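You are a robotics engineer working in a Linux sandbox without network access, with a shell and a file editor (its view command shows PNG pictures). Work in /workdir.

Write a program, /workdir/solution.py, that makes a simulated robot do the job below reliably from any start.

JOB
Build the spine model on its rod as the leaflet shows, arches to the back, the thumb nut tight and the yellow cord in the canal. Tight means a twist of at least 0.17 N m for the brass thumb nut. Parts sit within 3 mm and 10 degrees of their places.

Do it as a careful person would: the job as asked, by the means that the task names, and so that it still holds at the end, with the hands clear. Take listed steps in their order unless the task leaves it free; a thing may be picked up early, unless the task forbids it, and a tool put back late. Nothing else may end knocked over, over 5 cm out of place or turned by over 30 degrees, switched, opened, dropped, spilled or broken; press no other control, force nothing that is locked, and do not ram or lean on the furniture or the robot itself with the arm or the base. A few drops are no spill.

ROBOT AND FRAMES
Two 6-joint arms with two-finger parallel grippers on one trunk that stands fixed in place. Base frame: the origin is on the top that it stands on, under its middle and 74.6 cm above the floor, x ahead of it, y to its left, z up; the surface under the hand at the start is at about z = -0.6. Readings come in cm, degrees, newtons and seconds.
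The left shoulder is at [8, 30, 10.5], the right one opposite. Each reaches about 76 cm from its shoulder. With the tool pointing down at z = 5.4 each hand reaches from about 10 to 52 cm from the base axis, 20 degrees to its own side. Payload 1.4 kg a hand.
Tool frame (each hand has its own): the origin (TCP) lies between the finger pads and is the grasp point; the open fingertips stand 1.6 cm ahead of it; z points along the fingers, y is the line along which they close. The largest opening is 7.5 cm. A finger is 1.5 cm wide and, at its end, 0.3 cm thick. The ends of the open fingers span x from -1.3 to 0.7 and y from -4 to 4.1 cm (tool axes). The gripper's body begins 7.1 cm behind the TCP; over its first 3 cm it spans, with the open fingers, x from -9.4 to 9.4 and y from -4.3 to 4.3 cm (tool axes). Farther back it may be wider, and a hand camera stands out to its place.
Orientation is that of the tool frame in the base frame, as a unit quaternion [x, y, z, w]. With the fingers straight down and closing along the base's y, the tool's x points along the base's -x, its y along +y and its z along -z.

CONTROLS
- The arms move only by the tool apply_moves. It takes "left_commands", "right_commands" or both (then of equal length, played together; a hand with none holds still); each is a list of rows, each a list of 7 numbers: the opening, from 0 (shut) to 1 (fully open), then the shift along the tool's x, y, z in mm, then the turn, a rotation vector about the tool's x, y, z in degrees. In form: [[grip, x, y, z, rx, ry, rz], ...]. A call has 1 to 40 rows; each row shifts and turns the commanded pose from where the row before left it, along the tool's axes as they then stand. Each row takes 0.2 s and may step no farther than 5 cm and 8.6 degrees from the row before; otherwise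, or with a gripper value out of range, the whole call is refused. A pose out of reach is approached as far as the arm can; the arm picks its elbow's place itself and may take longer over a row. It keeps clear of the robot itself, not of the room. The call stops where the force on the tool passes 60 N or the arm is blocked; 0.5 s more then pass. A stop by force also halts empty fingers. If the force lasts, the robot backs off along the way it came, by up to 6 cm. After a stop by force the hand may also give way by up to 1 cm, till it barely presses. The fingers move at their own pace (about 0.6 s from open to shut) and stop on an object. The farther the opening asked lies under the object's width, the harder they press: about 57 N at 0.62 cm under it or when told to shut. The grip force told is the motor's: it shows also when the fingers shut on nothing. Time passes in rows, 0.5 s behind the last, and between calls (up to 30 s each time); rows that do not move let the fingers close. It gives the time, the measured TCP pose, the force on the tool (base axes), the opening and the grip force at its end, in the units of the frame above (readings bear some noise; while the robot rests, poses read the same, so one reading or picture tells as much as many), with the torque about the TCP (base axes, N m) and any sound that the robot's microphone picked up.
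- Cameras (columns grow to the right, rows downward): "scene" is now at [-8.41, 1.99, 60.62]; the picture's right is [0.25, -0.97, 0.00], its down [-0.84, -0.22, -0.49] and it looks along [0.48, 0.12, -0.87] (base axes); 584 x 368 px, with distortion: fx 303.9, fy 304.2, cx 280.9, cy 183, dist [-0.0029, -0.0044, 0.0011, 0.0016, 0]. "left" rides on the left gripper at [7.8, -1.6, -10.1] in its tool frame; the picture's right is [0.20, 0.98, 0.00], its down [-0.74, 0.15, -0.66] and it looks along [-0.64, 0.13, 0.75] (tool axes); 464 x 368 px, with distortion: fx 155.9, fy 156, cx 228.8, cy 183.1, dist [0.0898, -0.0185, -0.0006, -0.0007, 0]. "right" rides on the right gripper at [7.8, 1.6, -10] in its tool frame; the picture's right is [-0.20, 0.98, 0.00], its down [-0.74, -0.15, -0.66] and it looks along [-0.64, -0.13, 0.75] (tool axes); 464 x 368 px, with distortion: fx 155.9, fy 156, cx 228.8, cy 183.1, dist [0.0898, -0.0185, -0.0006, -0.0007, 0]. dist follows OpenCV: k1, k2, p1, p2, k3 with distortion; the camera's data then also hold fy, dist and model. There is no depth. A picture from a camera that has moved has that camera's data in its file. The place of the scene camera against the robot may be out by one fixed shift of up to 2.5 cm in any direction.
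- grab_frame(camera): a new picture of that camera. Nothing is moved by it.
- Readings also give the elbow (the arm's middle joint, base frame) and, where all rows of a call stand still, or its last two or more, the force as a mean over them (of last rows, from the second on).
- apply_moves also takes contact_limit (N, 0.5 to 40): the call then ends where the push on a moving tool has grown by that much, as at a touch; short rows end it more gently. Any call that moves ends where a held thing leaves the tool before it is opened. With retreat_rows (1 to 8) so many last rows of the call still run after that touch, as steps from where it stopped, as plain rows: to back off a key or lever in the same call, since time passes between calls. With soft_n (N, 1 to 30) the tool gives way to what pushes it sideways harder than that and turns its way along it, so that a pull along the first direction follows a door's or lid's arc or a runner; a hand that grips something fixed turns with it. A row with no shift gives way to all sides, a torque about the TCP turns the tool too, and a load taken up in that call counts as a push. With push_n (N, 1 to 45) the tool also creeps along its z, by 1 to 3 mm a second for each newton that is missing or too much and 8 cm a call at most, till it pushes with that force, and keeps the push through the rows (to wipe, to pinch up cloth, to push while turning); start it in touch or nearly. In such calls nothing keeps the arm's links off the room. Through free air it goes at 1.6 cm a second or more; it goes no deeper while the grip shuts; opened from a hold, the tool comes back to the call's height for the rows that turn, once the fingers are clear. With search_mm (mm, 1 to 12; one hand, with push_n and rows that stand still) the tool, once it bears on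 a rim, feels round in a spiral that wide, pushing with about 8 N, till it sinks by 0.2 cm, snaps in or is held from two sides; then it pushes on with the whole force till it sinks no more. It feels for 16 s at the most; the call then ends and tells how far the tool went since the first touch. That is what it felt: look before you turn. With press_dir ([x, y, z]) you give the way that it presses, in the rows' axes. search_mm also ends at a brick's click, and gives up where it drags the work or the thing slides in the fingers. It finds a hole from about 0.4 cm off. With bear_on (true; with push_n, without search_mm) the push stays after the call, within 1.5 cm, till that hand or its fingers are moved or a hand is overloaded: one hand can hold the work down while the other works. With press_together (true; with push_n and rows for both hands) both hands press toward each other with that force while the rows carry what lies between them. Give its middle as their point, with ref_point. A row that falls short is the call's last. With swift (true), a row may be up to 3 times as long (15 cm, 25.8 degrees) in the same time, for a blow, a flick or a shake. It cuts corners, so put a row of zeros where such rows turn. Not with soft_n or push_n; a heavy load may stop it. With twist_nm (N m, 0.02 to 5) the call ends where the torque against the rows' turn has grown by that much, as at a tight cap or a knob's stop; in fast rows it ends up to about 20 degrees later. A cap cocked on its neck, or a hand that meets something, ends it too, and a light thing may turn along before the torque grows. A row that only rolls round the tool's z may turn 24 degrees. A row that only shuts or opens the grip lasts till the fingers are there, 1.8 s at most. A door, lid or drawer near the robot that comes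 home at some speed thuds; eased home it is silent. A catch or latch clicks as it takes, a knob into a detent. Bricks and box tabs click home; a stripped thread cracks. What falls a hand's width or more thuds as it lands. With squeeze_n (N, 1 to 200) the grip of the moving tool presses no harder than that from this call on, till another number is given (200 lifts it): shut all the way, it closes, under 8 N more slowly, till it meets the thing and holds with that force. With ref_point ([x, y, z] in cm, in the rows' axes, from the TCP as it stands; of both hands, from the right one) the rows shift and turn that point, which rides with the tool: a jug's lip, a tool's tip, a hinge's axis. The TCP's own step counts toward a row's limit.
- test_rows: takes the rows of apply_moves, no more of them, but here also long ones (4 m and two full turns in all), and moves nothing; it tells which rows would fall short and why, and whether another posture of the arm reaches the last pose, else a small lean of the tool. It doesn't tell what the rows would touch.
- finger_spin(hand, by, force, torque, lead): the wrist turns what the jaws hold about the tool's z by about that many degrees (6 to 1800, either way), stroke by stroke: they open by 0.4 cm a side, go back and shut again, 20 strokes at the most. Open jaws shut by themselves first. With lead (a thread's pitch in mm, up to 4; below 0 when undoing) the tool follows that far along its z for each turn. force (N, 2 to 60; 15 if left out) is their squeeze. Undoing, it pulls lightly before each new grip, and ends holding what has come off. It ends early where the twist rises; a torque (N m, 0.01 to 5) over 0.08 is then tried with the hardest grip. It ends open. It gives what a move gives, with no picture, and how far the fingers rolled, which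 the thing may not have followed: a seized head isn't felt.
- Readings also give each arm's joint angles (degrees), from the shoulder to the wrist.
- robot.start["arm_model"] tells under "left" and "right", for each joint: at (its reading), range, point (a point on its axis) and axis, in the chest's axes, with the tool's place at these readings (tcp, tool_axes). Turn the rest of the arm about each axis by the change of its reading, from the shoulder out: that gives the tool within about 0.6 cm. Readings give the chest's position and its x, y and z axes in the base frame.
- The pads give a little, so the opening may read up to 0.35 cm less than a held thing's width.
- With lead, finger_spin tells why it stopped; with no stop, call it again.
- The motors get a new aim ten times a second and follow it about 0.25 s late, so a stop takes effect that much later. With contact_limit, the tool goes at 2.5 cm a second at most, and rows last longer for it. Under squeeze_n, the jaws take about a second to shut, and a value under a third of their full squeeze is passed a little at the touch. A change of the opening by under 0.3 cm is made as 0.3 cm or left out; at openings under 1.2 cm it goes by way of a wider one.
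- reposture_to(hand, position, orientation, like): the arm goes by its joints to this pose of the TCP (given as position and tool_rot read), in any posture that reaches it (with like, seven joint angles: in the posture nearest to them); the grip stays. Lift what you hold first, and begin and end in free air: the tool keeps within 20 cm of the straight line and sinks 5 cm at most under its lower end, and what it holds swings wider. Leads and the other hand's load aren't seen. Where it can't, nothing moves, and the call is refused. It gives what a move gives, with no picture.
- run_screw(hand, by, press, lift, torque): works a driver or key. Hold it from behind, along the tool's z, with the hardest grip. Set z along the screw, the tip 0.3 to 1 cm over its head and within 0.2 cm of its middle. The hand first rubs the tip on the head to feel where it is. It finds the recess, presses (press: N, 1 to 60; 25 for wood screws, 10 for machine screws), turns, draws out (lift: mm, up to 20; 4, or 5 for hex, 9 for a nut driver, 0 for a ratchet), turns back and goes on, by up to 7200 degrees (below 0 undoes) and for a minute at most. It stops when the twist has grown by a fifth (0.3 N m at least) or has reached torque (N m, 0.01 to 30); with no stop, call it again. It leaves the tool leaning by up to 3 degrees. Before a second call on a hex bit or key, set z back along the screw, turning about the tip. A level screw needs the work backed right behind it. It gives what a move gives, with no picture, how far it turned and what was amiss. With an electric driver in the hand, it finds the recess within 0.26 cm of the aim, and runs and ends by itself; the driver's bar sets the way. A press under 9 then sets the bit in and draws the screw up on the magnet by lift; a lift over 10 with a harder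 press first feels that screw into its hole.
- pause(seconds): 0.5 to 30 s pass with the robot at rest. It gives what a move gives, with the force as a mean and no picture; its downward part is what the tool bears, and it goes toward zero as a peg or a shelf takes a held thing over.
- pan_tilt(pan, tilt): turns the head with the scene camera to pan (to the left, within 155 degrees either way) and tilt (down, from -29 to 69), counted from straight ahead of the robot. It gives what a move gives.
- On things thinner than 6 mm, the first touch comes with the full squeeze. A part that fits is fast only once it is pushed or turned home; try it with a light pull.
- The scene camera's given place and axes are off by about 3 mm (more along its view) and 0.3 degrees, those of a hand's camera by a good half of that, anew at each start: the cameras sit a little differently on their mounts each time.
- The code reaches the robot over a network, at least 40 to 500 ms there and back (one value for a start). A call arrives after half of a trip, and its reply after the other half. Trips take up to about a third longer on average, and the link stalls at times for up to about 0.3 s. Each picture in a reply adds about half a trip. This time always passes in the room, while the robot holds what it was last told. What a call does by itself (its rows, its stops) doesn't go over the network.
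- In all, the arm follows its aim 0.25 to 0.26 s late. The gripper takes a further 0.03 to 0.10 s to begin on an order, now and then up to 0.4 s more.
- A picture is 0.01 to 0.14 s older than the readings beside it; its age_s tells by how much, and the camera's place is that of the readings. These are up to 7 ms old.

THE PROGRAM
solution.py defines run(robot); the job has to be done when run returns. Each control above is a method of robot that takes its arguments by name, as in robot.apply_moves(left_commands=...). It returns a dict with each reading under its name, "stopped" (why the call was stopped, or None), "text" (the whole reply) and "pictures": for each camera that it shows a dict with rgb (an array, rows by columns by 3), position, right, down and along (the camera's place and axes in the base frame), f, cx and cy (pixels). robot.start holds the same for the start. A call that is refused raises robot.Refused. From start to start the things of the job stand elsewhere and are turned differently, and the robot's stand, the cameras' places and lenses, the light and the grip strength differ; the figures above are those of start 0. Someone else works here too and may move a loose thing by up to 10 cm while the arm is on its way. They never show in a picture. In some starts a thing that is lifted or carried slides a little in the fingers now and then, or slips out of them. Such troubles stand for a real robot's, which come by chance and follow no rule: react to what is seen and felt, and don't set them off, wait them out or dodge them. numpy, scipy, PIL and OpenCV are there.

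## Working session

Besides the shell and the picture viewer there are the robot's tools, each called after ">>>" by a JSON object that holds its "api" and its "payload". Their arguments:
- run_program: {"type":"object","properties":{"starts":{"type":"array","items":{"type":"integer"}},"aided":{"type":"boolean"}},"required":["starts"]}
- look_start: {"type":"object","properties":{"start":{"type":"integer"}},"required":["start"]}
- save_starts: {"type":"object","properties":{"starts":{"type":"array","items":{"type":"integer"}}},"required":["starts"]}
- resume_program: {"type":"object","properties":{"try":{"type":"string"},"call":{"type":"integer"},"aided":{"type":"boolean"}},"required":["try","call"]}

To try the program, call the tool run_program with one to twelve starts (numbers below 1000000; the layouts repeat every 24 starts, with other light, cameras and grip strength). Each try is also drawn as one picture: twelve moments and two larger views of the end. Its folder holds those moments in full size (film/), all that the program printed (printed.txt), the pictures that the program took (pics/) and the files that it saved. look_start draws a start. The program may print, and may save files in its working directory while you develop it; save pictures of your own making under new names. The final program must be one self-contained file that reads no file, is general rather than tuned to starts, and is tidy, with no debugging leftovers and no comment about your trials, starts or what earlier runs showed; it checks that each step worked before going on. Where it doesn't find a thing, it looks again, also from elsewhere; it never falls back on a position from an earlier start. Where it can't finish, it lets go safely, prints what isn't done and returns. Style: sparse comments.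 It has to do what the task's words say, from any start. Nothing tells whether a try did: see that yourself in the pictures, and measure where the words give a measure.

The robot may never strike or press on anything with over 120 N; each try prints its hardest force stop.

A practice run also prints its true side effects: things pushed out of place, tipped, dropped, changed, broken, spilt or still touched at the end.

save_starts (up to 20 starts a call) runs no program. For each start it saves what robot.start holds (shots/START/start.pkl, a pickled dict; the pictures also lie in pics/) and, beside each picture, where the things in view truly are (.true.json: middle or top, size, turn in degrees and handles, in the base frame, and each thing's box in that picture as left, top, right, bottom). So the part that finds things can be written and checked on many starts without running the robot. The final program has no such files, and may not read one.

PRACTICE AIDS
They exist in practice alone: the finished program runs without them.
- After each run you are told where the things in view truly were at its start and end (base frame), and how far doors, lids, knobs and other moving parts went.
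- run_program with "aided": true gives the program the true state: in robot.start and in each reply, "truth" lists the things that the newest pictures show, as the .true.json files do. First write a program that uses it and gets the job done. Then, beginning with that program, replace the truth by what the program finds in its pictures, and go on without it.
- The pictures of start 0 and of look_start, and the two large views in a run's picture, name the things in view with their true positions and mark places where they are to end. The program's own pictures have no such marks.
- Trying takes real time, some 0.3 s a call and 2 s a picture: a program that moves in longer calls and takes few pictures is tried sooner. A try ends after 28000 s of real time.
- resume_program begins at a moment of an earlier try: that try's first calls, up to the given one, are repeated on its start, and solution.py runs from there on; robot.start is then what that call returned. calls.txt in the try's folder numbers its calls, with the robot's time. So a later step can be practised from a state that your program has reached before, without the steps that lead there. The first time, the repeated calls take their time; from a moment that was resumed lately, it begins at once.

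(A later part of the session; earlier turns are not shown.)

```bash
cd /workdir && cat src/a_geom.py src/b_space.py src/c_calib.py
```

```text
import itertools

import cv2
import numpy as np
from scipy import fft, ndimage
from scipy.sparse.csgraph import dijkstra
from scipy.spatial.transform import Rotation

UP = np.array([0.0, 0.0, 1.0])
JOINTS = [0, 1, 3, 4, 5, 6]


def norm(v):
    return np.linalg.norm(v, axis=-1)


def unit(v):
    return v / norm(v)[..., None]


def wrap(angle, period=360.0):
    return (angle + period / 2) % period - period / 2


def vec(x, y, z):
    return np.stack(np.broadcast_arrays(x, y, z), -1).astype(float)


def heading(angle):
    return vec(np.cos(np.radians(angle)), np.sin(np.radians(angle)), 0)


def bearing(v):
    return np.degrees(np.arctan2(v[..., 1], v[..., 0]))


def apply(rot, v):
    return (rot @ np.asarray(v, float)[..., None])[..., 0]


def turn(axis, angle):
    a = np.radians(angle)
    i, j = (axis + 1) % 3, (axis + 2) % 3
    rot = np.zeros(np.shape(a) + (3, 3))
    rot[..., axis, axis] = 1
    rot[..., i, i] = rot[..., j, j] = np.cos(a)
    rot[..., j, i] = np.sin(a)
    rot[..., i, j] = -np.sin(a)
    return rot


def from_rotvec(degrees):
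    return Rotation.from_rotvec(degrees, degrees=True).as_matrix()


def to_rotvec(rot):
    return Rotation.from_matrix(rot).as_rotvec(degrees=True)


def attitude(yaw, tilt):
    """Tool axes with the fingers raised by tilt from straight down toward the heading yaw."""
    return turn(2, yaw) @ turn(1, 180.0 - np.asarray(tilt))


class Chain:
    """Kinematics of one arm, as read from the motors and as calibrated by its camera."""

    # base turn, base shift, joint offsets, sag, play of the first joint, camera turn, camera shift
    SPREAD = np.array([1, 1.5, 1, 1, .7, .7, 1, 1, 2.5, 2, 2, .1, .15, .3, .5, .1,
                       .2, .2, .2, .15, .15, .15])

    def __init__(self, start, side):
        model = start["arm_model"][side]
        points = np.array(model["point"])[JOINTS] + start["chest position"]
        axes = np.array(model["axis"])[JOINTS]
        at = np.array(model["at"])[JOINTS]
        self.low, self.high = np.array(model["range"])[JOINTS].T
        self.mirror = -np.sign(axes[0, 2])
        self.base = vec(*points[0, :2], points[1, 2])
        fore = points[3] - points[2]
        self.crank = at[1] + at[2] - np.degrees(np.arccos(unit(fore)[2]))
        self.links = norm(np.array([points[1] - self.base, points[2] - points[1], fore,
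                                    np.cross(points[4] - points[3], axes[4])]))
        self.hand = np.zeros(3)
        wrist, rot = self.nominal(at)
        self.hand = rot.T @ (np.add(model["tcp"], start["chest position"]) - wrist)
        self.cal = np.zeros(len(self.SPREAD))

    def skeleton(self, q):
        """Shoulder, elbow and both wrist points, and the tool's axes."""
        yaw = -self.mirror * q[..., 0]
        pitch = np.cumsum(q[..., 1:4], -1) - [0, self.crank, 0]
        out = heading(yaw)[..., None, :]
        a = np.radians(np.concatenate([np.full_like(q[..., :1], 90), pitch], -1))[..., None]
        points = self.base + np.cumsum(self.links[:, None] * (np.sin(a) * out + np.cos(a) * UP), -2)
        rot = (turn(2, yaw) @ turn(1, pitch[..., 2]) @ turn(0, self.mirror * (90 - q[..., 4]))
               @ turn(2, -self.mirror * q[..., 5]))
        return points, rot

    def nominal(self, q):
        points, rot = self.skeleton(q)
        return points[..., 3, :] + apply(rot, self.hand), rot

    def nominal_joints(self, p, rot):
        wrist = p - apply(rot, self.hand) - self.base
        yaw = bearing(wrist)
        local = turn(2, -yaw) @ rot
        pitch = np.degrees(np.arctan2(local[..., 0, 2], local[..., 2, 2])) % 360
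        local = turn(1, -pitch) @ local
        swing = np.degrees(np.arctan2(-local[..., 1, 2], local[..., 2, 2]))
        roll = np.degrees(np.arctan2(-local[..., 0, 1], local[..., 0, 0]))
        offset, upper, fore, drop = self.links
        r = norm(wrist[..., :2]) - offset - drop * np.sin(np.radians(pitch))
        z = wrist[..., 2] - drop * np.cos(np.radians(pitch))
        bend = np.arccos(np.clip((r * r + z * z - upper ** 2 - fore ** 2) / (2 * upper * fore), -1, 1))
        q2 = np.degrees(np.arctan2(r, z) - np.arctan2(fore * np.sin(bend), upper + fore * np.cos(bend)))
        q3 = np.degrees(bend) + self.crank
        m = self.mirror
        return np.stack([-m * yaw, q2, q3, pitch - q2 - q3, 90 - m * swing, -m * roll], -1)

    def joint_error(self, q, cal):
        points, rot = self.skeleton(q)
        yaw = -self.mirror * q[..., 0]
        reach = np.sum((points - self.base) * heading(yaw)[..., None, :], -1)
        levers = np.diff(reach, axis=-1) * [0.33, 0.22, 0.13]
        levers[..., 2] += 0.9 * np.sum(rot[..., 2] * heading(yaw), -1)
        error = np.zeros(q.shape)
        error[..., 1:] = cal[6:11]
        error[..., 1:4] += cal[11:14] * (np.cumsum(levers[..., ::-1], -1)[..., ::-1] - [6, 5, 0])
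        error[..., 4] += cal[14] * self.mirror * np.sum(rot[..., 2] * heading(yaw + 90), -1)
        return error

    def pose(self, q, play=0.0, cal=None):
        cal = self.cal if cal is None else cal
        true = q + self.joint_error(q, cal)
        true[..., 0] += cal[15] * play
        p, rot = self.nominal(true)
        lean = from_rotvec(cal[:3])
        return apply(lean, p - self.base) + self.base + cal[3:6], lean @ rot

    def joints(self, p, rot):
        lean = from_rotvec(-self.cal[:3])
        true = self.nominal_joints(apply(lean, p - self.base - self.cal[3:6]) + self.base, lean @ rot)
        return true - self.joint_error(true - self.joint_error(true, self.cal), self.cal)

    def room(self, q):
        """Degrees left to the nearest joint limit, the stretched elbow or the wrist over the base."""
        limits = np.minimum(q - self.low, self.high - q).min(-1)
        wrist = np.sum((self.skeleton(q)[0][..., 3, :] - self.base) * heading(-self.mirror * q[..., 0]), -1)
        return np.min([limits, (q[..., 2] - self.crank - 12) / 2, 3 * (wrist - 4), 72 - abs(q[..., 4] - 90)], 0)


class Camera:
    """A pinhole camera with lens distortion at a pose."""

    def __init__(self, picture):
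        self.rgb = picture["rgb"]
        self.matrix = np.array([[picture["f"], 0, picture["cx"]],
                                [0, picture.get("fy", picture["f"]), picture["cy"]], [0, 0, 1.0]])
        self.dist = np.array(picture.get("dist", np.zeros(5)), float)
        self.p = np.array(picture["position"], float)
        self.rot = Rotation.from_matrix(np.array([picture[k] for k in ("right", "down", "along")]).T).as_matrix()

    def project(self, points):
        local = (points - self.p) @ self.rot
        depth = np.maximum(local[..., 2], 0.1)
        x, y = local[..., 0] / depth, local[..., 1] / depth
        far = np.maximum(np.hypot(x, y) / 2, 1)
        x, y = x / far, y / far
        k1, k2, p1, p2 = self.dist[:4]
        r = x * x + y * y
        gain = 1 + k1 * r + k2 * r * r
        xy = np.stack([x * gain + 2 * p1 * x * y + p2 * (r + 2 * x * x),
                       y * gain + 2 * p2 * x * y + p1 * (r + 2 * y * y)], -1)
        return xy * np.minimum(far, 5)[..., None] * np.diag(self.matrix)[:2] + self.matrix[:2, 2]

    def rays(self, pixels):
        """Unit rays in the camera's own axes."""
        xy = cv2.undistortPointsIter(np.array(pixels, float).reshape(-1, 1, 2), self.matrix, self.dist,
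                                     None, None, (cv2.TERM_CRITERIA_COUNT, 20, 0))[:, 0]
        return unit(vec(*xy.T, 1))

    def on_plane(self, pixels, z):
        rays = self.rays(pixels) @ self.rot.T
        return self.p + rays * ((z - self.p[2]) / np.minimum(rays[:, 2:], -1e-3))


class Trouble(Exception):
    """A step did not go as planned; the caller may look again and retry."""


def block(centre, top, yaw=0.0, half=(0.0, 0.0), radius=0.0):
    """An upright obstacle: a rectangle with rounded corners that rises to top."""
    return [centre[0], centre[1], yaw, half[0], half[1], radius, top]


def block_distance(points, blocks):
    x, y, yaw, a, b, radius, top = np.array(blocks, np.float32).T
    points = points.astype(np.float32)
    dx, dy = points[..., :1] - x, points[..., 1:2] - y
    c, s = np.cos(np.radians(yaw)), np.sin(np.radians(yaw))
    u, v = np.maximum(abs(c * dx + s * dy) - a, 0), np.maximum(abs(c * dy - s * dx) - b, 0)
    side, above = np.sqrt(u * u + v * v) - radius, points[..., 2:] - top
    outside = np.sqrt(np.maximum(side, 0) ** 2 + np.maximum(above, 0) ** 2)
    return (outside + np.minimum(np.maximum(side, above), 0)).min(-1)


def finger_balls(opening):
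    half = opening / 2
    shape = [(0.0, 0.0, 1.0, 0.7), (-0.3, 0.3, 0.0, 0.9), (-1.0, 0.5, -1.0, 1.1),
             (-0.8, 0.9, -3.0, 1.3), (-3.0, 0.9, -3.0, 1.4),
             (-1.0, 1.2, -5.5, 1.7), (-4.2, 1.2, -5.5, 1.8), (-7.5, 1.2, -6.6, 1.7)]
    return np.array([(x, s * (half + y), z, r) for x, y, z, r in shape for s in (-1, 1)])


def hand_balls(mirror):
    rails = [(x, y, -8.4, 1.8) for x in (-1.2, -4.4, -7.7) for y in (-3, 0, 3)]
    motor = [(-4.4, 0, -11.5, 3.2), (-4.4, 0, -16.0, 3.5)]
    camera = [(x, -mirror * y, -11.2, r) for x, y, r in ((0.5, 0.7, 0.9), (3, 1.0, 0.9), (5.5, 1.3, 0.9))]
    return np.array(rails + motor + camera + [(8.5, -mirror * 1.75, -11.0, 1.75)])


class Body:
    """An arm as a set of balls, the hand's first."""

    ARM_RADII = np.array([3.8, 4.6, 3.8, 3.5, 3.5, 4.5, 5.5, 4.2, 3.8, 3.8])

    def __init__(self, chain, opening, load=None):
        self.chain = chain
        self.load = np.zeros((0, 4)) if load is None else load
        self.tool = np.vstack([self.load, finger_balls(opening), hand_balls(chain.mirror)])
        self.radii = np.r_[self.tool[:, 3], self.ARM_RADII]

    def centres(self, q):
        p, rot = self.chain.pose(q)
        hand = p[..., None, :] + self.tool[:, :3] @ np.swapaxes(rot, -1, -2)
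        shoulder, elbow, knuckle, wrist = np.moveaxis(self.chain.skeleton(q)[0], -2, 0)
        across = heading(90 - self.chain.mirror * q[..., 0])
        motor = wrist + 6.0 * np.cross(unit(wrist - knuckle), across)
        arm = ([motor] + [knuckle + t * (elbow - knuckle) for t in np.linspace(0, 1, 6)]
               + [elbow + t * (shoulder - elbow) for t in (0.25, 0.5, 0.75)])
        return np.concatenate([hand, np.stack(arm, -2)], -2)

    def clearance(self, q, blocks, others=None):
        """The least gap to the table, the blocks, the robot's own frame and the other arm."""
        c, r, n = self.centres(q), self.radii, len(self.tool)
        gaps = [(block_distance(c, blocks) - r).min(-1), (c[..., 2] - r)[..., len(self.load) + 6:].min(-1)]
        base = self.chain.base
        frame = [block((0, 0), 3.5, radius=5.8), block((-2, 0), 75.0, half=(2, 0), radius=4.0)]
        for foot in (base, base * [1, -1, 1]):
            frame += [block(foot, 16.0, radius=6.5), block(foot, 2.8, half=(3.8, 10.2), radius=0.8)]
        gaps.append((block_distance(c[..., :-3, :], frame) - r[:-3]).min(-1))
        gaps.append((norm(c[..., :n, None, :] - c[..., None, -6:, :]) - r[:n, None] - r[-6:]).min((-1, -2)) - 0.5)
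        if others is not None:
            gaps.append((norm(c[..., ::2, None, :] - others[:, :3]) - r[::2, None] - others[:, 3]).min((-1, -2)) - 4)
        return np.where(self.chain.room(q) > 1, np.min(gaps, 0), -9)

    def height(self, q):
        return (self.centres(q)[..., 2] - self.radii).min(-1)


def between(a, b, step=2.0):
    return np.linspace(a, b, int(abs(b - a).max() / step) + 2)[1:]


def route(chain, start, goal, free):
    """Corners of a free path in joint space, from two trees that grow toward each other."""
    rng = np.random.default_rng(0)
    weight = np.array([1, 1, 1, 0.6, 0.4, 0.3])

    def grow(tree, target):
        branch = min(tree, key=lambda b: norm((b[-1] - target) * weight))
        steps = between(branch[-1], target)
        good = np.cumprod(free(steps)).sum()
        reached = good == len(steps)
        if reached or good > 2:
            tree.append(branch + [steps[-1 if reached else good * 2 // 3]])
        return reached

    trees = [[start]], [[goal]]
    if grow(trees[0], goal):
        return [goal]
    for i in range(600):
        target = start + rng.uniform() * (goal - start) + rng.normal(0, rng.uniform(5, 45), 6)
        if i % 6 < 2:
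            p, rot = chain.pose((start, goal)[i % 2])
            target = chain.joints(p + rng.uniform([-7, -7, 0], [7, 7, 14]), rot)
        grow(trees[i % 2], target)
        if grow(trees[1 - i % 2], trees[i % 2][-1][-1]):
            break
    else:
        raise Trouble("no free way for the arm")
    corners = trees[0][-1] + trees[1][-1][-2::-1]
    for _ in range(2):
        points = np.vstack([corners[0]] + [between(a, b, 12) for a, b in zip(corners, corners[1:])])
        kept = [0]
        while kept[-1] < len(points) - 1:
            ahead = range(len(points) - 1, kept[-1] + 1, -1)
            kept.append(next((k for k in ahead if free(between(points[kept[-1]], points[k])).all()), kept[-1] + 1))
        corners = list(points[kept[::-1]])
    return corners[1:]


class View(Camera):
    """A picture whose pose follows the calibration of the arm or head that took it."""

    def __init__(self, picture, owner, q=None, play=0.0, opening=0.0):
        super().__init__(picture)
        self.owner, self.q, self.play, self.opening = owner, q, play, opening
        self.told = self.p, self.rot
        if q is not None:
            p, rot = owner.nominal(q)
            self.told = rot.T @ (self.p - p), rot.T @ self.rot
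        self.update()

    def update(self):
        p, rot = view_poses([self], self.owner.cal)
        self.p, self.rot = p[0], rot[0]


class Head:
    """The scene camera's own error: a turn and a shift."""

    SPREAD = np.array([.3, .3, .3, 1.5, 1.5, 1.5, .2, .2, .4])

    def __init__(self):
        self.cal = np.zeros(len(self.SPREAD))


def view_poses(views, cal):
    told_p, told_rot = (np.array([v.told[k] for v in views]) for k in (0, 1))
    if views[0].q is None:
        return told_p + cal[3:6] + told_rot @ cal[6:9], told_rot @ from_rotvec(cal[:3])
    p, rot = views[0].owner.pose(np.array([v.q for v in views]), np.array([v.play for v in views]), cal)
    return p + apply(rot, told_p + cal[19:22]), rot @ told_rot @ from_rotvec(cal[16:19])


def gripper_free(view):
    mask = np.ones(view.rgb.shape[:2], np.uint8)
    if view.q is not None:
        p, rot = view.owner.pose(view.q, view.play)
        finger = np.array([(0.5, 0, 1.7), (-0.4, 0, 1.7), (0.5, 0.4, 1.7), (-1.2, 0, -6.5), (-1.2, 2.6, -5.5),
                           (-8, 0, -6.5), (-8, 2.6, -6.5)]) + [0, view.opening / 2 - 0.15, 0]
        body = np.array(list(itertools.product((-9.4, -0.8), (-6.2, 6.2), (-6.2, -13))))
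        for points in (finger, finger * [1, -1, 1], body):
            fill(mask, view.project(p + points @ rot.T), 0)
    return mask


def features(view):
    sift = cv2.SIFT_create(800, contrastThreshold=0.02, enable_precise_upscale=True)
    spots, codes = sift.detectAndCompute(cv2.cvtColor(view.rgb, cv2.COLOR_RGB2GRAY), gripper_free(view))
    return view.rays([s.pt for s in spots]), np.sqrt(codes / codes.sum(1, keepdims=True))


def matches(first, second):
    likeness = first[1] @ second[1].T
    rows, best = np.arange(len(likeness)), likeness.argmax(1)
    top, mutual = likeness[rows, best], likeness.argmax(0)[best] == rows
    likeness[rows, best] = 0
    good = mutual & (1 - top < 0.55 * (1 - likeness.max(1)))
    return first[0][good], second[0][best[good]]


class Calibration:
    """Fits the errors of both arms and the head to what their cameras saw; the table becomes z = 0."""

    def __init__(self, owners):
        self.owners, self.views, self.found = owners, [], []
        self.pairs = np.zeros((0, 8))
        self.marks = np.zeros((0, 7))
        self.mean = np.concatenate([np.eye(len(o.cal))[5] * 0.6 for o in owners])
        self.spread = np.concatenate([o.SPREAD for o in owners])
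        self.adopt(self.mean)

    def split(self, x):
        return np.split(x, np.cumsum([len(o.cal) for o in self.owners])[:-1])

    def adopt(self, x):
        for owner, cal in zip(self.owners, self.split(x)):
            owner.cal = cal.copy()
        for view in self.views:
            view.update()

    def add(self, view):
        new = features(view)
        for i, (other, old) in enumerate(zip(self.views, self.found)):
            if view.rot[:, 2] @ other.rot[:, 2] < 0.4 or norm(view.p - other.p) < 1:
                continue
            a, b = matches(old, new)
            if len(a) < 16:
                continue
            fit = cv2.findEssentialMat(a[:, :2] / a[:, 2:], b[:, :2] / b[:, 2:], np.eye(3), cv2.RANSAC, 0.99, 0.005)[1]
            keep = np.flatnonzero(fit)
            if len(keep) >= 14:
                keep = keep[::len(keep) // 50 + 1]
                ends = np.tile([i, len(self.views)], (len(keep), 1))
                self.pairs = np.vstack([self.pairs, np.c_[ends, a[keep], b[keep]]])
        self.views.append(view)
        self.found.append(new)

    def mark(self, view, name, point):
        """Note that a view shows the numbered landmark in the direction of point, whose height is known."""
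        row = [self.views.index(view), name, point[2], norm(point - view.p), *unit((point - view.p) @ view.rot)]
        self.marks = np.vstack([self.marks, row])

    def misfit(self, x):
        p, rot = np.zeros((len(self.views), 3)), np.zeros((len(self.views), 3, 3))
        for owner, cal in zip(self.owners, self.split(x)):
            own = [i for i, v in enumerate(self.views) if v.owner is owner]
            if own:
                p[own], rot[own] = view_poses([self.views[i] for i in own], cal)
        i, j = self.pairs[:, :2].T.astype(int)
        a, b = apply(rot[i], self.pairs[:, 2:5]), apply(rot[j], self.pairs[:, 5:8])
        across_a, across_b = np.cross(p[j] - p[i], a), np.cross(p[j] - p[i], b)
        pairs = np.sum(across_a * b, -1) / np.hypot(norm(across_a), norm(across_b))
        i, name = self.marks[:, :2].T.astype(int)
        rays, distance = apply(rot[i], self.marks[:, 4:]), self.marks[:, 3]
        square = (np.eye(3) - rays[:, None] * rays[..., None]) / distance[:, None, None] ** 2
        eye = p[i] - self.marks[:, 2:3] * UP
        same = (name[:, None] == name).astype(float)
        place = np.linalg.solve(np.tensordot(same, square[:, :2, :2], 1), (same @ apply(square, eye))[:, :2, None])
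        marks = apply(square, vec(*place[..., 0].T, 0) - eye) * distance[:, None]
        return pairs, marks

    def solve(self, slack=0.05):
        x = np.concatenate([o.cal for o in self.owners])
        for width in np.r_[np.geomspace(slack, 0.003, 9), 0.003, 0.003]:
            pairs, marks = self.misfit(x)
            error = np.append(pairs, marks)
            slope = np.array([np.append(*self.misfit(x + step)) - error for step in np.eye(len(x)) * 1e-3]) / 1e-3
            weight = np.r_[np.minimum(1, 60 * len(self.views) / (len(pairs) + 1)) / (1 + (pairs / width) ** 2),
                           np.repeat(2 / (1 + (norm(marks) / width / 2) ** 2), 3)] / 0.004 ** 2
            x = x - np.linalg.solve((slope * weight) @ slope.T + np.diag(self.spread ** -2.0),
                                    (slope * weight) @ error + (x - self.mean) / self.spread ** 2)
        self.adopt(x)
        return np.median(np.append(abs(pairs), norm(marks)))
```

```bash
cd /workdir && cat src/d_arm.py src/e_shapes.py src/f_vision.py
```

```text
def straight(start, end, step=1.5, angle=4.0):
    """Poses along a straight move, without the first."""
    shift, twist = end[0] - start[0], to_rotvec(end[1] @ start[1].T)
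    t = np.linspace(0, 1, int(max(norm(shift) / step, norm(twist) / angle)) + 2)[1:, None]
    return start[0] + t * shift, from_rotvec(t * twist) @ start[1]


class Arm:
    """Drives one arm along joint paths and makes up for the friction in its joints."""

    FRICTION = np.array([0.2, 0.42, 0.4, 0.42, 0.3, 0.36])
    SPAN = 7.5

    def __init__(self, robot, side):
        self.robot, self.side = robot, side
        self.chain = Chain(robot.start, side)
        self.q, self.play, self.grip = None, 0.0, 1.0
        self.read(robot.start)
        self.aim = self.goal = self.q

    def read(self, reply):
        q = np.array(reply[self.side + "_joint angles"], float)[JOINTS]
        p = self.chain.nominal(q + np.eye(7, 6, -1) * 0.1)[0]
        slope = (p[1:] - p[0]) * 10
        q += slope @ np.linalg.solve(slope.T @ slope + 0.12 * np.eye(3), reply[self.side + "_position"] - p[0])
        if self.q is not None:
            self.play = np.clip(self.play + (q[0] - self.q[0]) / 0.12, -1, 1)
        self.q, self.reply = q, reply
        self.opening = reply[self.side + "_opening"]

    def pose(self):
        return self.chain.pose(self.q, self.play)

    def target(self):
        return self.chain.pose(self.goal)

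    def sync(self):
        """Make the robot's commanded pose the one that the arm stands in."""
        self.aim = self.goal = self.q
        p, rot = self.chain.nominal(self.q)
        try:
            self.read(self.robot.reposture_to(hand=self.side, position=p.tolist(),
                                              orientation=Rotation.from_matrix(rot).as_quat().tolist()))
        except self.robot.Refused:
            pass

    def rows(self, path):
        p, rot = self.chain.nominal(np.vstack([self.aim, path]))
        back = np.swapaxes(rot[:-1], 1, 2)
        return np.c_[np.full(len(back), self.grip), 10 * apply(back, np.diff(p, axis=0)), to_rotvec(back @ rot[1:])]

    def send(self, path, **options):
        rows = self.rows(path)
        pieces = np.maximum(norm(rows[:, 1:4]) / 48, norm(rows[:, 4:]) / 8.3).astype(int) + 1
        path = np.vstack([np.linspace(a, b, n + 1)[1:] for a, b, n in zip([self.aim, *path], path, pieces)])
        for first in range(0, len(path), 40):
            part = path[first:first + 40]
            self.read(self.robot.apply_moves(**{self.side + "_commands": self.rows(part).tolist()}, **options))
            self.aim = part[-1]
            short = any(words in self.reply["text"] for words in ("out of reach", "would meet"))
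            if short or self.reply["stopped"]:
                why = self.reply["stopped"] or "fell short"
                self.sync()
                raise Trouble(f"the {self.side} arm stopped: {why}")

    def follow(self, path, **options):
        lead = self.FRICTION * np.clip(np.diff(np.vstack([self.q, path]), axis=0) / 0.1, -1, 1)
        self.goal = path[-1]
        self.send(path + lead, **options)

    def line(self, p, rot=None, step=1.5, **options):
        start = self.target()
        path = self.chain.joints(*straight(start, (p, start[1] if rot is None else rot), step))
        if self.chain.room(path).min() < 0:
            raise Trouble("out of the arm's reach")
        self.follow(path, **options)

    def swing(self, corners):
        path = [self.goal]
        for corner in corners:
            p, rot = self.chain.nominal(np.linspace(path[-1], corner, 21))
            turns = to_rotvec(rot[1:] @ np.swapaxes(rot[:-1], 1, 2))
            count = 20 * max(norm(np.diff(p, axis=0)).max() / 4.2, norm(turns).max() / 7.5)
            path += list(np.linspace(path[-1], corner, int(count) + 2)[1:])
        self.follow(np.array(path[1:]))

    def settle(self, tolerance=0.06, tries=5):
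        way = np.zeros(6)
        for _ in range(tries):
            if norm(self.pose()[0] - self.target()[0]) < tolerance:
                break
            error = self.goal - self.q
            error[0] -= self.chain.cal[15] * self.play
            error = np.where(abs(error) > 0.04, error.clip(-1, 1), 0)
            self.send(np.where((error * way > 0) | (error == 0), self.aim + error,
                               self.q + error + 0.9 * self.FRICTION * np.sign(error))[None])
            way = np.where(error == 0, way, np.sign(error))

    def jaws(self, width, **options):
        self.grip = min(width / self.SPAN, 1.0)
        self.send(self.aim[None], **options)

    def view(self):
        picture = self.robot.grab_frame(camera=self.side)["pictures"][self.side]
        return View(picture, self.chain, self.q, self.play, self.opening)


TABLE, TOP, SIDE, HOLE, EXTRA, TIP = range(6)
BONE = np.array([205, 192, 168])
TIPS = {"red": (185, 50, 35), "orange": (195, 115, 30), "yellow": (195, 165, 40),
        "green": (40, 130, 70), "blue": (40, 100, 185), "purple": (125, 75, 165)}
# width, depth and height of the body, and the span of the side processes
VERTEBRAE = {"red": (5.0, 3.6, 2.6, 8.6), "orange": (4.85, 3.5, 2.58, 8.8), "yellow": (4.7, 3.35, 2.5, 9.3),
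             "green": (4.5, 3.2, 2.45, 8.4), "blue": (4.3, 3.1, 2.4, 7.6), "purple": (4.1, 2.95, 2.25, 5.6)}
CANAL = 2.7
PLATE_TOP, SACRUM_TOP, BAR_TOP, ROD_TOP = 1.6, 5.6, 24.35, 27.3
CORD_SLOPE = 9.0


def oval(depth, width, z, power=2.0, x=0.0):
    ray = heading(np.arange(0, 360, 9.0))
    return ray / (abs(ray) ** power).sum(1, keepdims=True) ** (1 / power) * [depth / 2, width / 2, 0] + [x, 0, z]


def prism(depth, width, low, high, power=2.0, x=0.0, paints=(SIDE, TOP)):
    top = oval(depth, width, high, power, x)
    return [(np.vstack([top, oval(depth, width, low, power, x)]), paints[0]), (top, paints[1])]


def blob(radius, *centres):
    ball = unit(np.array([v for v in itertools.product((-1.0, 0, 1), repeat=3) if any(v)]))
    return np.vstack([radius * ball + centre for centre in centres])


class Shape:
    """A thing as convex solids in painting order; x points to its back, the origin lies under its hole."""

    def __init__(self, solids, colours, blocks, width=0.0, height=0.0, period=360):
        self.solids, self.blocks = solids, np.array(blocks, float)
        self.colours = np.array([(0, 0, 0), *colours], float)
        self.width, self.height, self.period = width, height, period
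        self.points = np.vstack([points for points, _ in solids])
        self.radius = norm(self.points[:, :2]).max()


def vertebra(width, depth, height, span, tip):
    z = height / 2
    half = [(blob(0.45, (1.2, 1.25, z), (1.2, 1.25, z + 0.6), (3.2, 1.2, z - 0.3), (3.2, 1.2, z + 0.5)), EXTRA),
            (blob(0.38, (3.3, 1.1, z - 0.5), (3.3, 1.1, z + 0.4), (3.95, 0, z - 0.5), (3.95, 0, z + 0.4)), EXTRA),
            (blob(0.5, (3.7, 1.95, z + 0.3)), EXTRA),
            (blob(0.4, (2.5, 1.5, z + 0.2), (2.95, span / 2 - 0.35, z + 0.2)), EXTRA)]
    side, top = prism(depth, width, 0, height, 2.4)
    solids = [side, (blob(0.42, (4.7, 0, z - 0.5), (4.7, 0, z + 0.2), (6.8, 0, z - 0.5), (6.8, 0, z)), TIP), *half,
              *[(points * [1, -1, 1], paint) for points, paint in half], top, (oval(0.72, 1.02, height, 20), HOLE)]
    blocks = [block((0, 0), height, half=(0.2, (width - depth) / 2 + 0.2), radius=depth / 2 - 0.2),
              block((3.2, 0), z + 0.9, half=(0.4, 1.7), radius=0.7),
              block((2.85, 0), z + 0.6, half=(0, span / 2 - 0.5), radius=0.5),
              block((5.6, 0), z + 0.6, half=(1.2, 0), radius=0.45)]
    return Shape(solids, [BONE, BONE * 0.6, BONE * 0.25, BONE * 0.85, tip], blocks, width, height)


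def ring(depth, width, height, hole, colours):
    flat = depth < width
    solids = prism(depth, width, 0, height, 2.4 if flat else 2) + [(oval(*hole, height, 20 if flat else 2), HOLE)]
    blocks = [block((0, 0), height, half=(0, (width - depth) / 2), radius=depth / 2)]
    return Shape(solids, colours, blocks, width, height, 180 if flat else 0)


def cord():
    """It lies on its flange and its tip; x points to the tip and the origin lies under the flange."""
    def piece(*rings):
        points = np.vstack([oval(size, size, along) for along, size in rings])
        return points @ turn(1, 90 + CORD_SLOPE).T + 1.2 * UP, TOP

    solids = [piece((0, 1.05), (5.5, 0.9), (7.0, 0.25)), piece((-0.15, 2.4), (0.15, 2.4)), piece((-2.15, 1.3), (0, 1.3))]
    blocks = [block((3.4, 0), 1.5, half=(3.2, 0), radius=0.5), block((0, 0), 2.4, half=(0, 0.9), radius=0.3),
              block((-0.8, 0), 2.2, half=(0.7, 0), radius=0.7)]
    return Shape(solids, [(205, 175, 75)], blocks, 1.3, 1.2)


def stand():
    wings = [(blob(1.7, (0.6, y * 2.2, 3.6), (0.8, y * 4.0, 3.7)), EXTRA) for y in (-1, 1)]
    solids = (prism(15, 17, 0, PLATE_TOP, 60, 1.25) + wings + [(blob(1.6, (3.0, 0, 3.6)), EXTRA)]
              + [(np.vstack([oval(3.1, 3.8, PLATE_TOP), oval(3.8, 5.2, SACRUM_TOP, 2.4)]), HOLE),
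                 (oval(3.8, 5.2, SACRUM_TOP, 2.4), TIP)])
    blocks = [block((1.25, 0), PLATE_TOP, half=(7.5, 8.5)), block((1.5, 0), SACRUM_TOP, half=(1.5, 3.6), radius=2.1),
              block((0, 0), ROD_TOP, radius=0.5)]
    return Shape(solids, [(215, 215, 215), (120, 120, 120), BONE * 0.7, BONE * 0.85, BONE], blocks, 17, PLATE_TOP)


def holder():
    solids = prism(8, 8, 0, 0.5, 60) + prism(6, 6, 0.5, 7.8, 60) + [(oval(1.3, 1.3, 7.8), HOLE)]
    return Shape(solids, [(205, 175, 140), (130, 100, 60), (50, 35, 20)], [block((0, 0), 7.8, half=(4, 4))], 8, 4, 90)


def leaflet():
    board = np.array([(x, y, z) for x, z in ((-9.7, 0), (5.5, 26.5)) for y in (-21, 21)])
    steps = [block((1.25 * k, 0), 4.42 * (k + 1), half=(9.7 - 1.25 * k, 21)) for k in range(6)]
    return Shape([(board, TOP)], [(190, 188, 182)], steps, 42, 0)


SHAPES = {name: vertebra(*size, TIPS[name]) for name, size in VERTEBRAE.items()}
SHAPES.update(
    vertebra=vertebra(4.55, 3.3, 2.45, 8.0, (130, 110, 85)), cord=cord(), stand=stand(), holder=holder(),
    disc=ring(3.1, 4.35, 0.8, (0.75, 1.12), [(170, 195, 220), (85, 110, 135), (40, 55, 65)]),
    collar=ring(2.2, 2.2, 0.9, (0.65, 0.65), [(65, 65, 65), (15, 15, 15), (5, 5, 5)]),
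    nut=ring(2.4, 2.4, 1.4, (0.6, 0.6), [(185, 140, 50), (75, 60, 15), (30, 20, 5)]), leaflet=leaflet())


class Thing:
    """A shape at a place on the table, with how well it matched the picture."""

    def __init__(self, kind, p, yaw=0.0, score=0.0, colours=None):
        self.kind, self.p, self.yaw, self.score, self.colours = kind, np.array(p, float), yaw, score, colours

    @property
    def shape(self):
        return SHAPES[self.kind]

    def blocks(self):
        blocks = self.shape.blocks.copy()
        blocks[:, :2] = blocks[:, :2] @ turn(2, self.yaw)[:2, :2].T + self.p[:2]
        return list(blocks + [0, 0, self.yaw, 0, 0, 0, self.p[2]])


# brightness, red against green, yellow against blue
OPPONENT = np.array([[0.33, 0.34, 0.33], [1.0, -1.0, 0.0], [0.35, 0.35, -0.7]], np.float32).T


def fill(image, corners, value):
    hull = cv2.convexHull(np.rint(np.clip(corners, -3000, 3000) * 16).astype(np.int32))
    cv2.fillConvexPoly(image, hull, value, shift=4)


def open_pixels(view, blocks=(), balls=()):
    """Where the picture is hidden neither by the gripper nor by the given blocks and balls."""
    mask = np.ones(view.rgb.shape[:2], np.uint8)
    solids = [blob(ball[3], ball[:3]) for ball in balls]
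    for x, y, yaw, a, b, radius, top in blocks:
        rim = oval(2 * radius + 0.4, 2 * radius + 0.4, 0) + np.sign(oval(1, 1, 0)) * [a, b, 0]
        rim = rim @ turn(2, yaw).T + [x, y, 0]
        solids.append(np.vstack([rim + z * UP for z in np.linspace(0, top, 6)]))
    for points in solids:
        ahead = unit(points - view.p) @ view.rot[:, 2] > 0.3
        if ahead.sum() > 2:
            fill(mask, view.project(points[ahead]), 0)
    return mask & gripper_free(view)


def overhead(view, mask, centre, half, cell):
    """The picture redrawn on the level plane through centre, with where it is valid."""
    steps = np.arange(-half, half + 1) * cell
    points = centre + vec(steps, steps[:, None], 0)
    pixels = view.project(points).astype(np.float32)
    blur = max(0.4 * cell * view.matrix[0, 0] / norm(centre - view.p), 0.3)
    image = cv2.remap(cv2.GaussianBlur(view.rgb, (0, 0), blur), pixels, None, cv2.INTER_LINEAR)
    valid = cv2.remap(mask, pixels, None, cv2.INTER_NEAREST) * ((points - view.p) @ view.rot[:, 2] > 1)
    return image.astype(np.float32), valid.astype(np.float32), points


def paint(shape, yaw, eye, half, cell, pixel):
    """How much of each cell of the plane of its top each paint of the shape covers, seen from eye."""
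    size, count = 2 * half + 1, len(shape.colours)
    labels = np.zeros((3 * size, 3 * size), np.uint8)
    for points, label in shape.solids:
        rays = points @ turn(2, yaw).T - eye
        flat = eye[:2] + rays[:, :2] * (shape.height - eye[2]) / np.minimum(rays[:, 2:], -1)
        fill(labels, 3 * (flat / cell + half) + 1, label)
    cover = np.array([cv2.resize((labels == k).astype(np.float32), (size, size), interpolation=cv2.INTER_AREA)
                      for k in range(count)])
    near = cv2.distanceTransform((cover[TABLE] > 0.5).astype(np.uint8), cv2.DIST_L2, 3)
    cover = ndimage.gaussian_filter(cover, (0, *[max(0.7 * pixel / cell, 0.4)] * 2))
    return cover * (near <= rim_width(shape, cell) / cell)


def rim_width(shape, cell):
    return max(0.5 + 0.06 * shape.width, 3 * cell)


def summit(values):
    """Where a parabola through three values peaks, counted from the middle one."""
    if len(values) < 3:
        return 0.0
    return (values[2] - values[0]) / max(4 * values[1] - 2 * values[0] - 2 * values[2], 1e-9)


def match(view, mask, guess, radius, yaws, cell):
    """The best fit of a thing within radius of the guess, by correlation with its painted likeness."""
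    shape, eye = guess.shape, view.p - guess.p
    pixel = norm(eye) / view.matrix[0, 0]
    rise = shape.points[:, 2] - shape.height
    spread = norm(shape.points[:, :2]) * (eye[2] - shape.height) + abs(rise) * norm(eye[:2])
    half = int((min((spread / np.maximum(eye[2] - shape.points[:, 2], 1)).max(), 4 * shape.radius)
                + rim_width(shape, cell)) / cell) + 1
    reach = int(radius / cell) + 1
    image, valid, _ = overhead(view, mask, guess.p + shape.height * UP, half + reach, cell)
    if valid.sum() < 20:
        return Thing(guess.kind, guess.p, guess.yaw)
    colours = guess.colours
    if colours is None:
        colours = shape.colours.copy()
        colours[TABLE] = np.percentile(image[valid > 0], 35, axis=0) if shape.width < 8 else (65, 100, 80)
    covers = np.array([paint(shape, yaw, eye, half, cell, pixel) for yaw in yaws])
    support = covers.sum(1, keepdims=True)
    model = np.einsum("nkyx,kc->ncyx", covers, ((colours - colours[TABLE]) @ OPPONENT).astype(np.float32))
    seen = np.moveaxis((image - colours[TABLE]) @ OPPONENT, -1, 0)[None].astype(np.float32) * valid
    size = [fft.next_fast_len(len(valid), True)] * 2
    seen, seen2, there, model, model2, inside = (fft.rfft2(a, size) for a in (
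        seen, (seen ** 2).sum(1, keepdims=True), valid[None, None], model, (model ** 2).sum(1, keepdims=True), support))

    def total(product):
        return fft.irfft2(product, size)[..., :2 * reach + 1, :2 * reach + 1]

    count = np.maximum(total(there * inside.conj())[:, 0], 1)
    seen_sum, model_sum = total(seen * inside.conj()), total(there * model.conj())
    shared = total((seen * model.conj()).sum(1)) - (seen_sum * model_sum).sum(1) / count
    seen_power = total(seen2 * inside.conj())[:, 0] - (seen_sum ** 2).sum(1) / count + 40 * count
    model_power = total(there * model2.conj())[:, 0] - (model_sum ** 2).sum(1) / count + 20 * count
    shown = count / support.sum((2, 3))[..., None]
    score = shared / np.sqrt(abs(seen_power * model_power)) * np.clip(shown * 2.5 - 0.25, 0, shown ** 0.25)
    k, row, col = np.unravel_index(score.argmax(), score.shape)
    shift = vec(col + summit(score[k, row, col - 1:col + 2]) - reach, row + summit(score[k, row - 1:row + 2, col]) - reach, 0)
    yaw = np.interp(k + summit(score[k - 1:k + 2].max((1, 2), initial=-1)), range(len(yaws)), yaws)
    window = np.s_[row:row + 2 * half + 1, col:col + 2 * half + 1]
    cover = (covers[k] * valid[window]).reshape(len(colours), -1)
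    colours = np.linalg.solve(cover @ cover.T + 0.1 * np.eye(len(colours)),
                              cover @ image[window].reshape(-1, 3) + 0.1 * colours)
    return Thing(guess.kind, guess.p + shift * cell, yaw, score[k, row, col], colours)


def locate(view, mask, guess, radius, swing=180):
    """Find a thing near the guess and up to swing degrees from its yaw, first roughly, then finely."""
    shape = guess.shape
    pixel = norm(view.p - guess.p) / view.matrix[0, 0]
    swing, step = min(swing, shape.period / 2), 15 if guess.kind == "disc" else 8
    rough = max(0.2, shape.radius / 25)
    first = found = match(view, mask, Thing(guess.kind, guess.p), radius,
                          guess.yaw + step * np.arange(-(swing // step), swing // step + 1), rough)
    if first.score > 0.3:
        for cell, step in ((max(rough / 2, 0.7 * pixel), step / 2.5), (max(rough / 3, 0.6 * pixel), step / 4)):
            found = match(view, mask, found, 1.5 * rough, found.yaw + step * np.arange(-1, 2)[::1 if shape.period else 3], cell)
        found.score = (first.score + found.score) / 2
    return found
```

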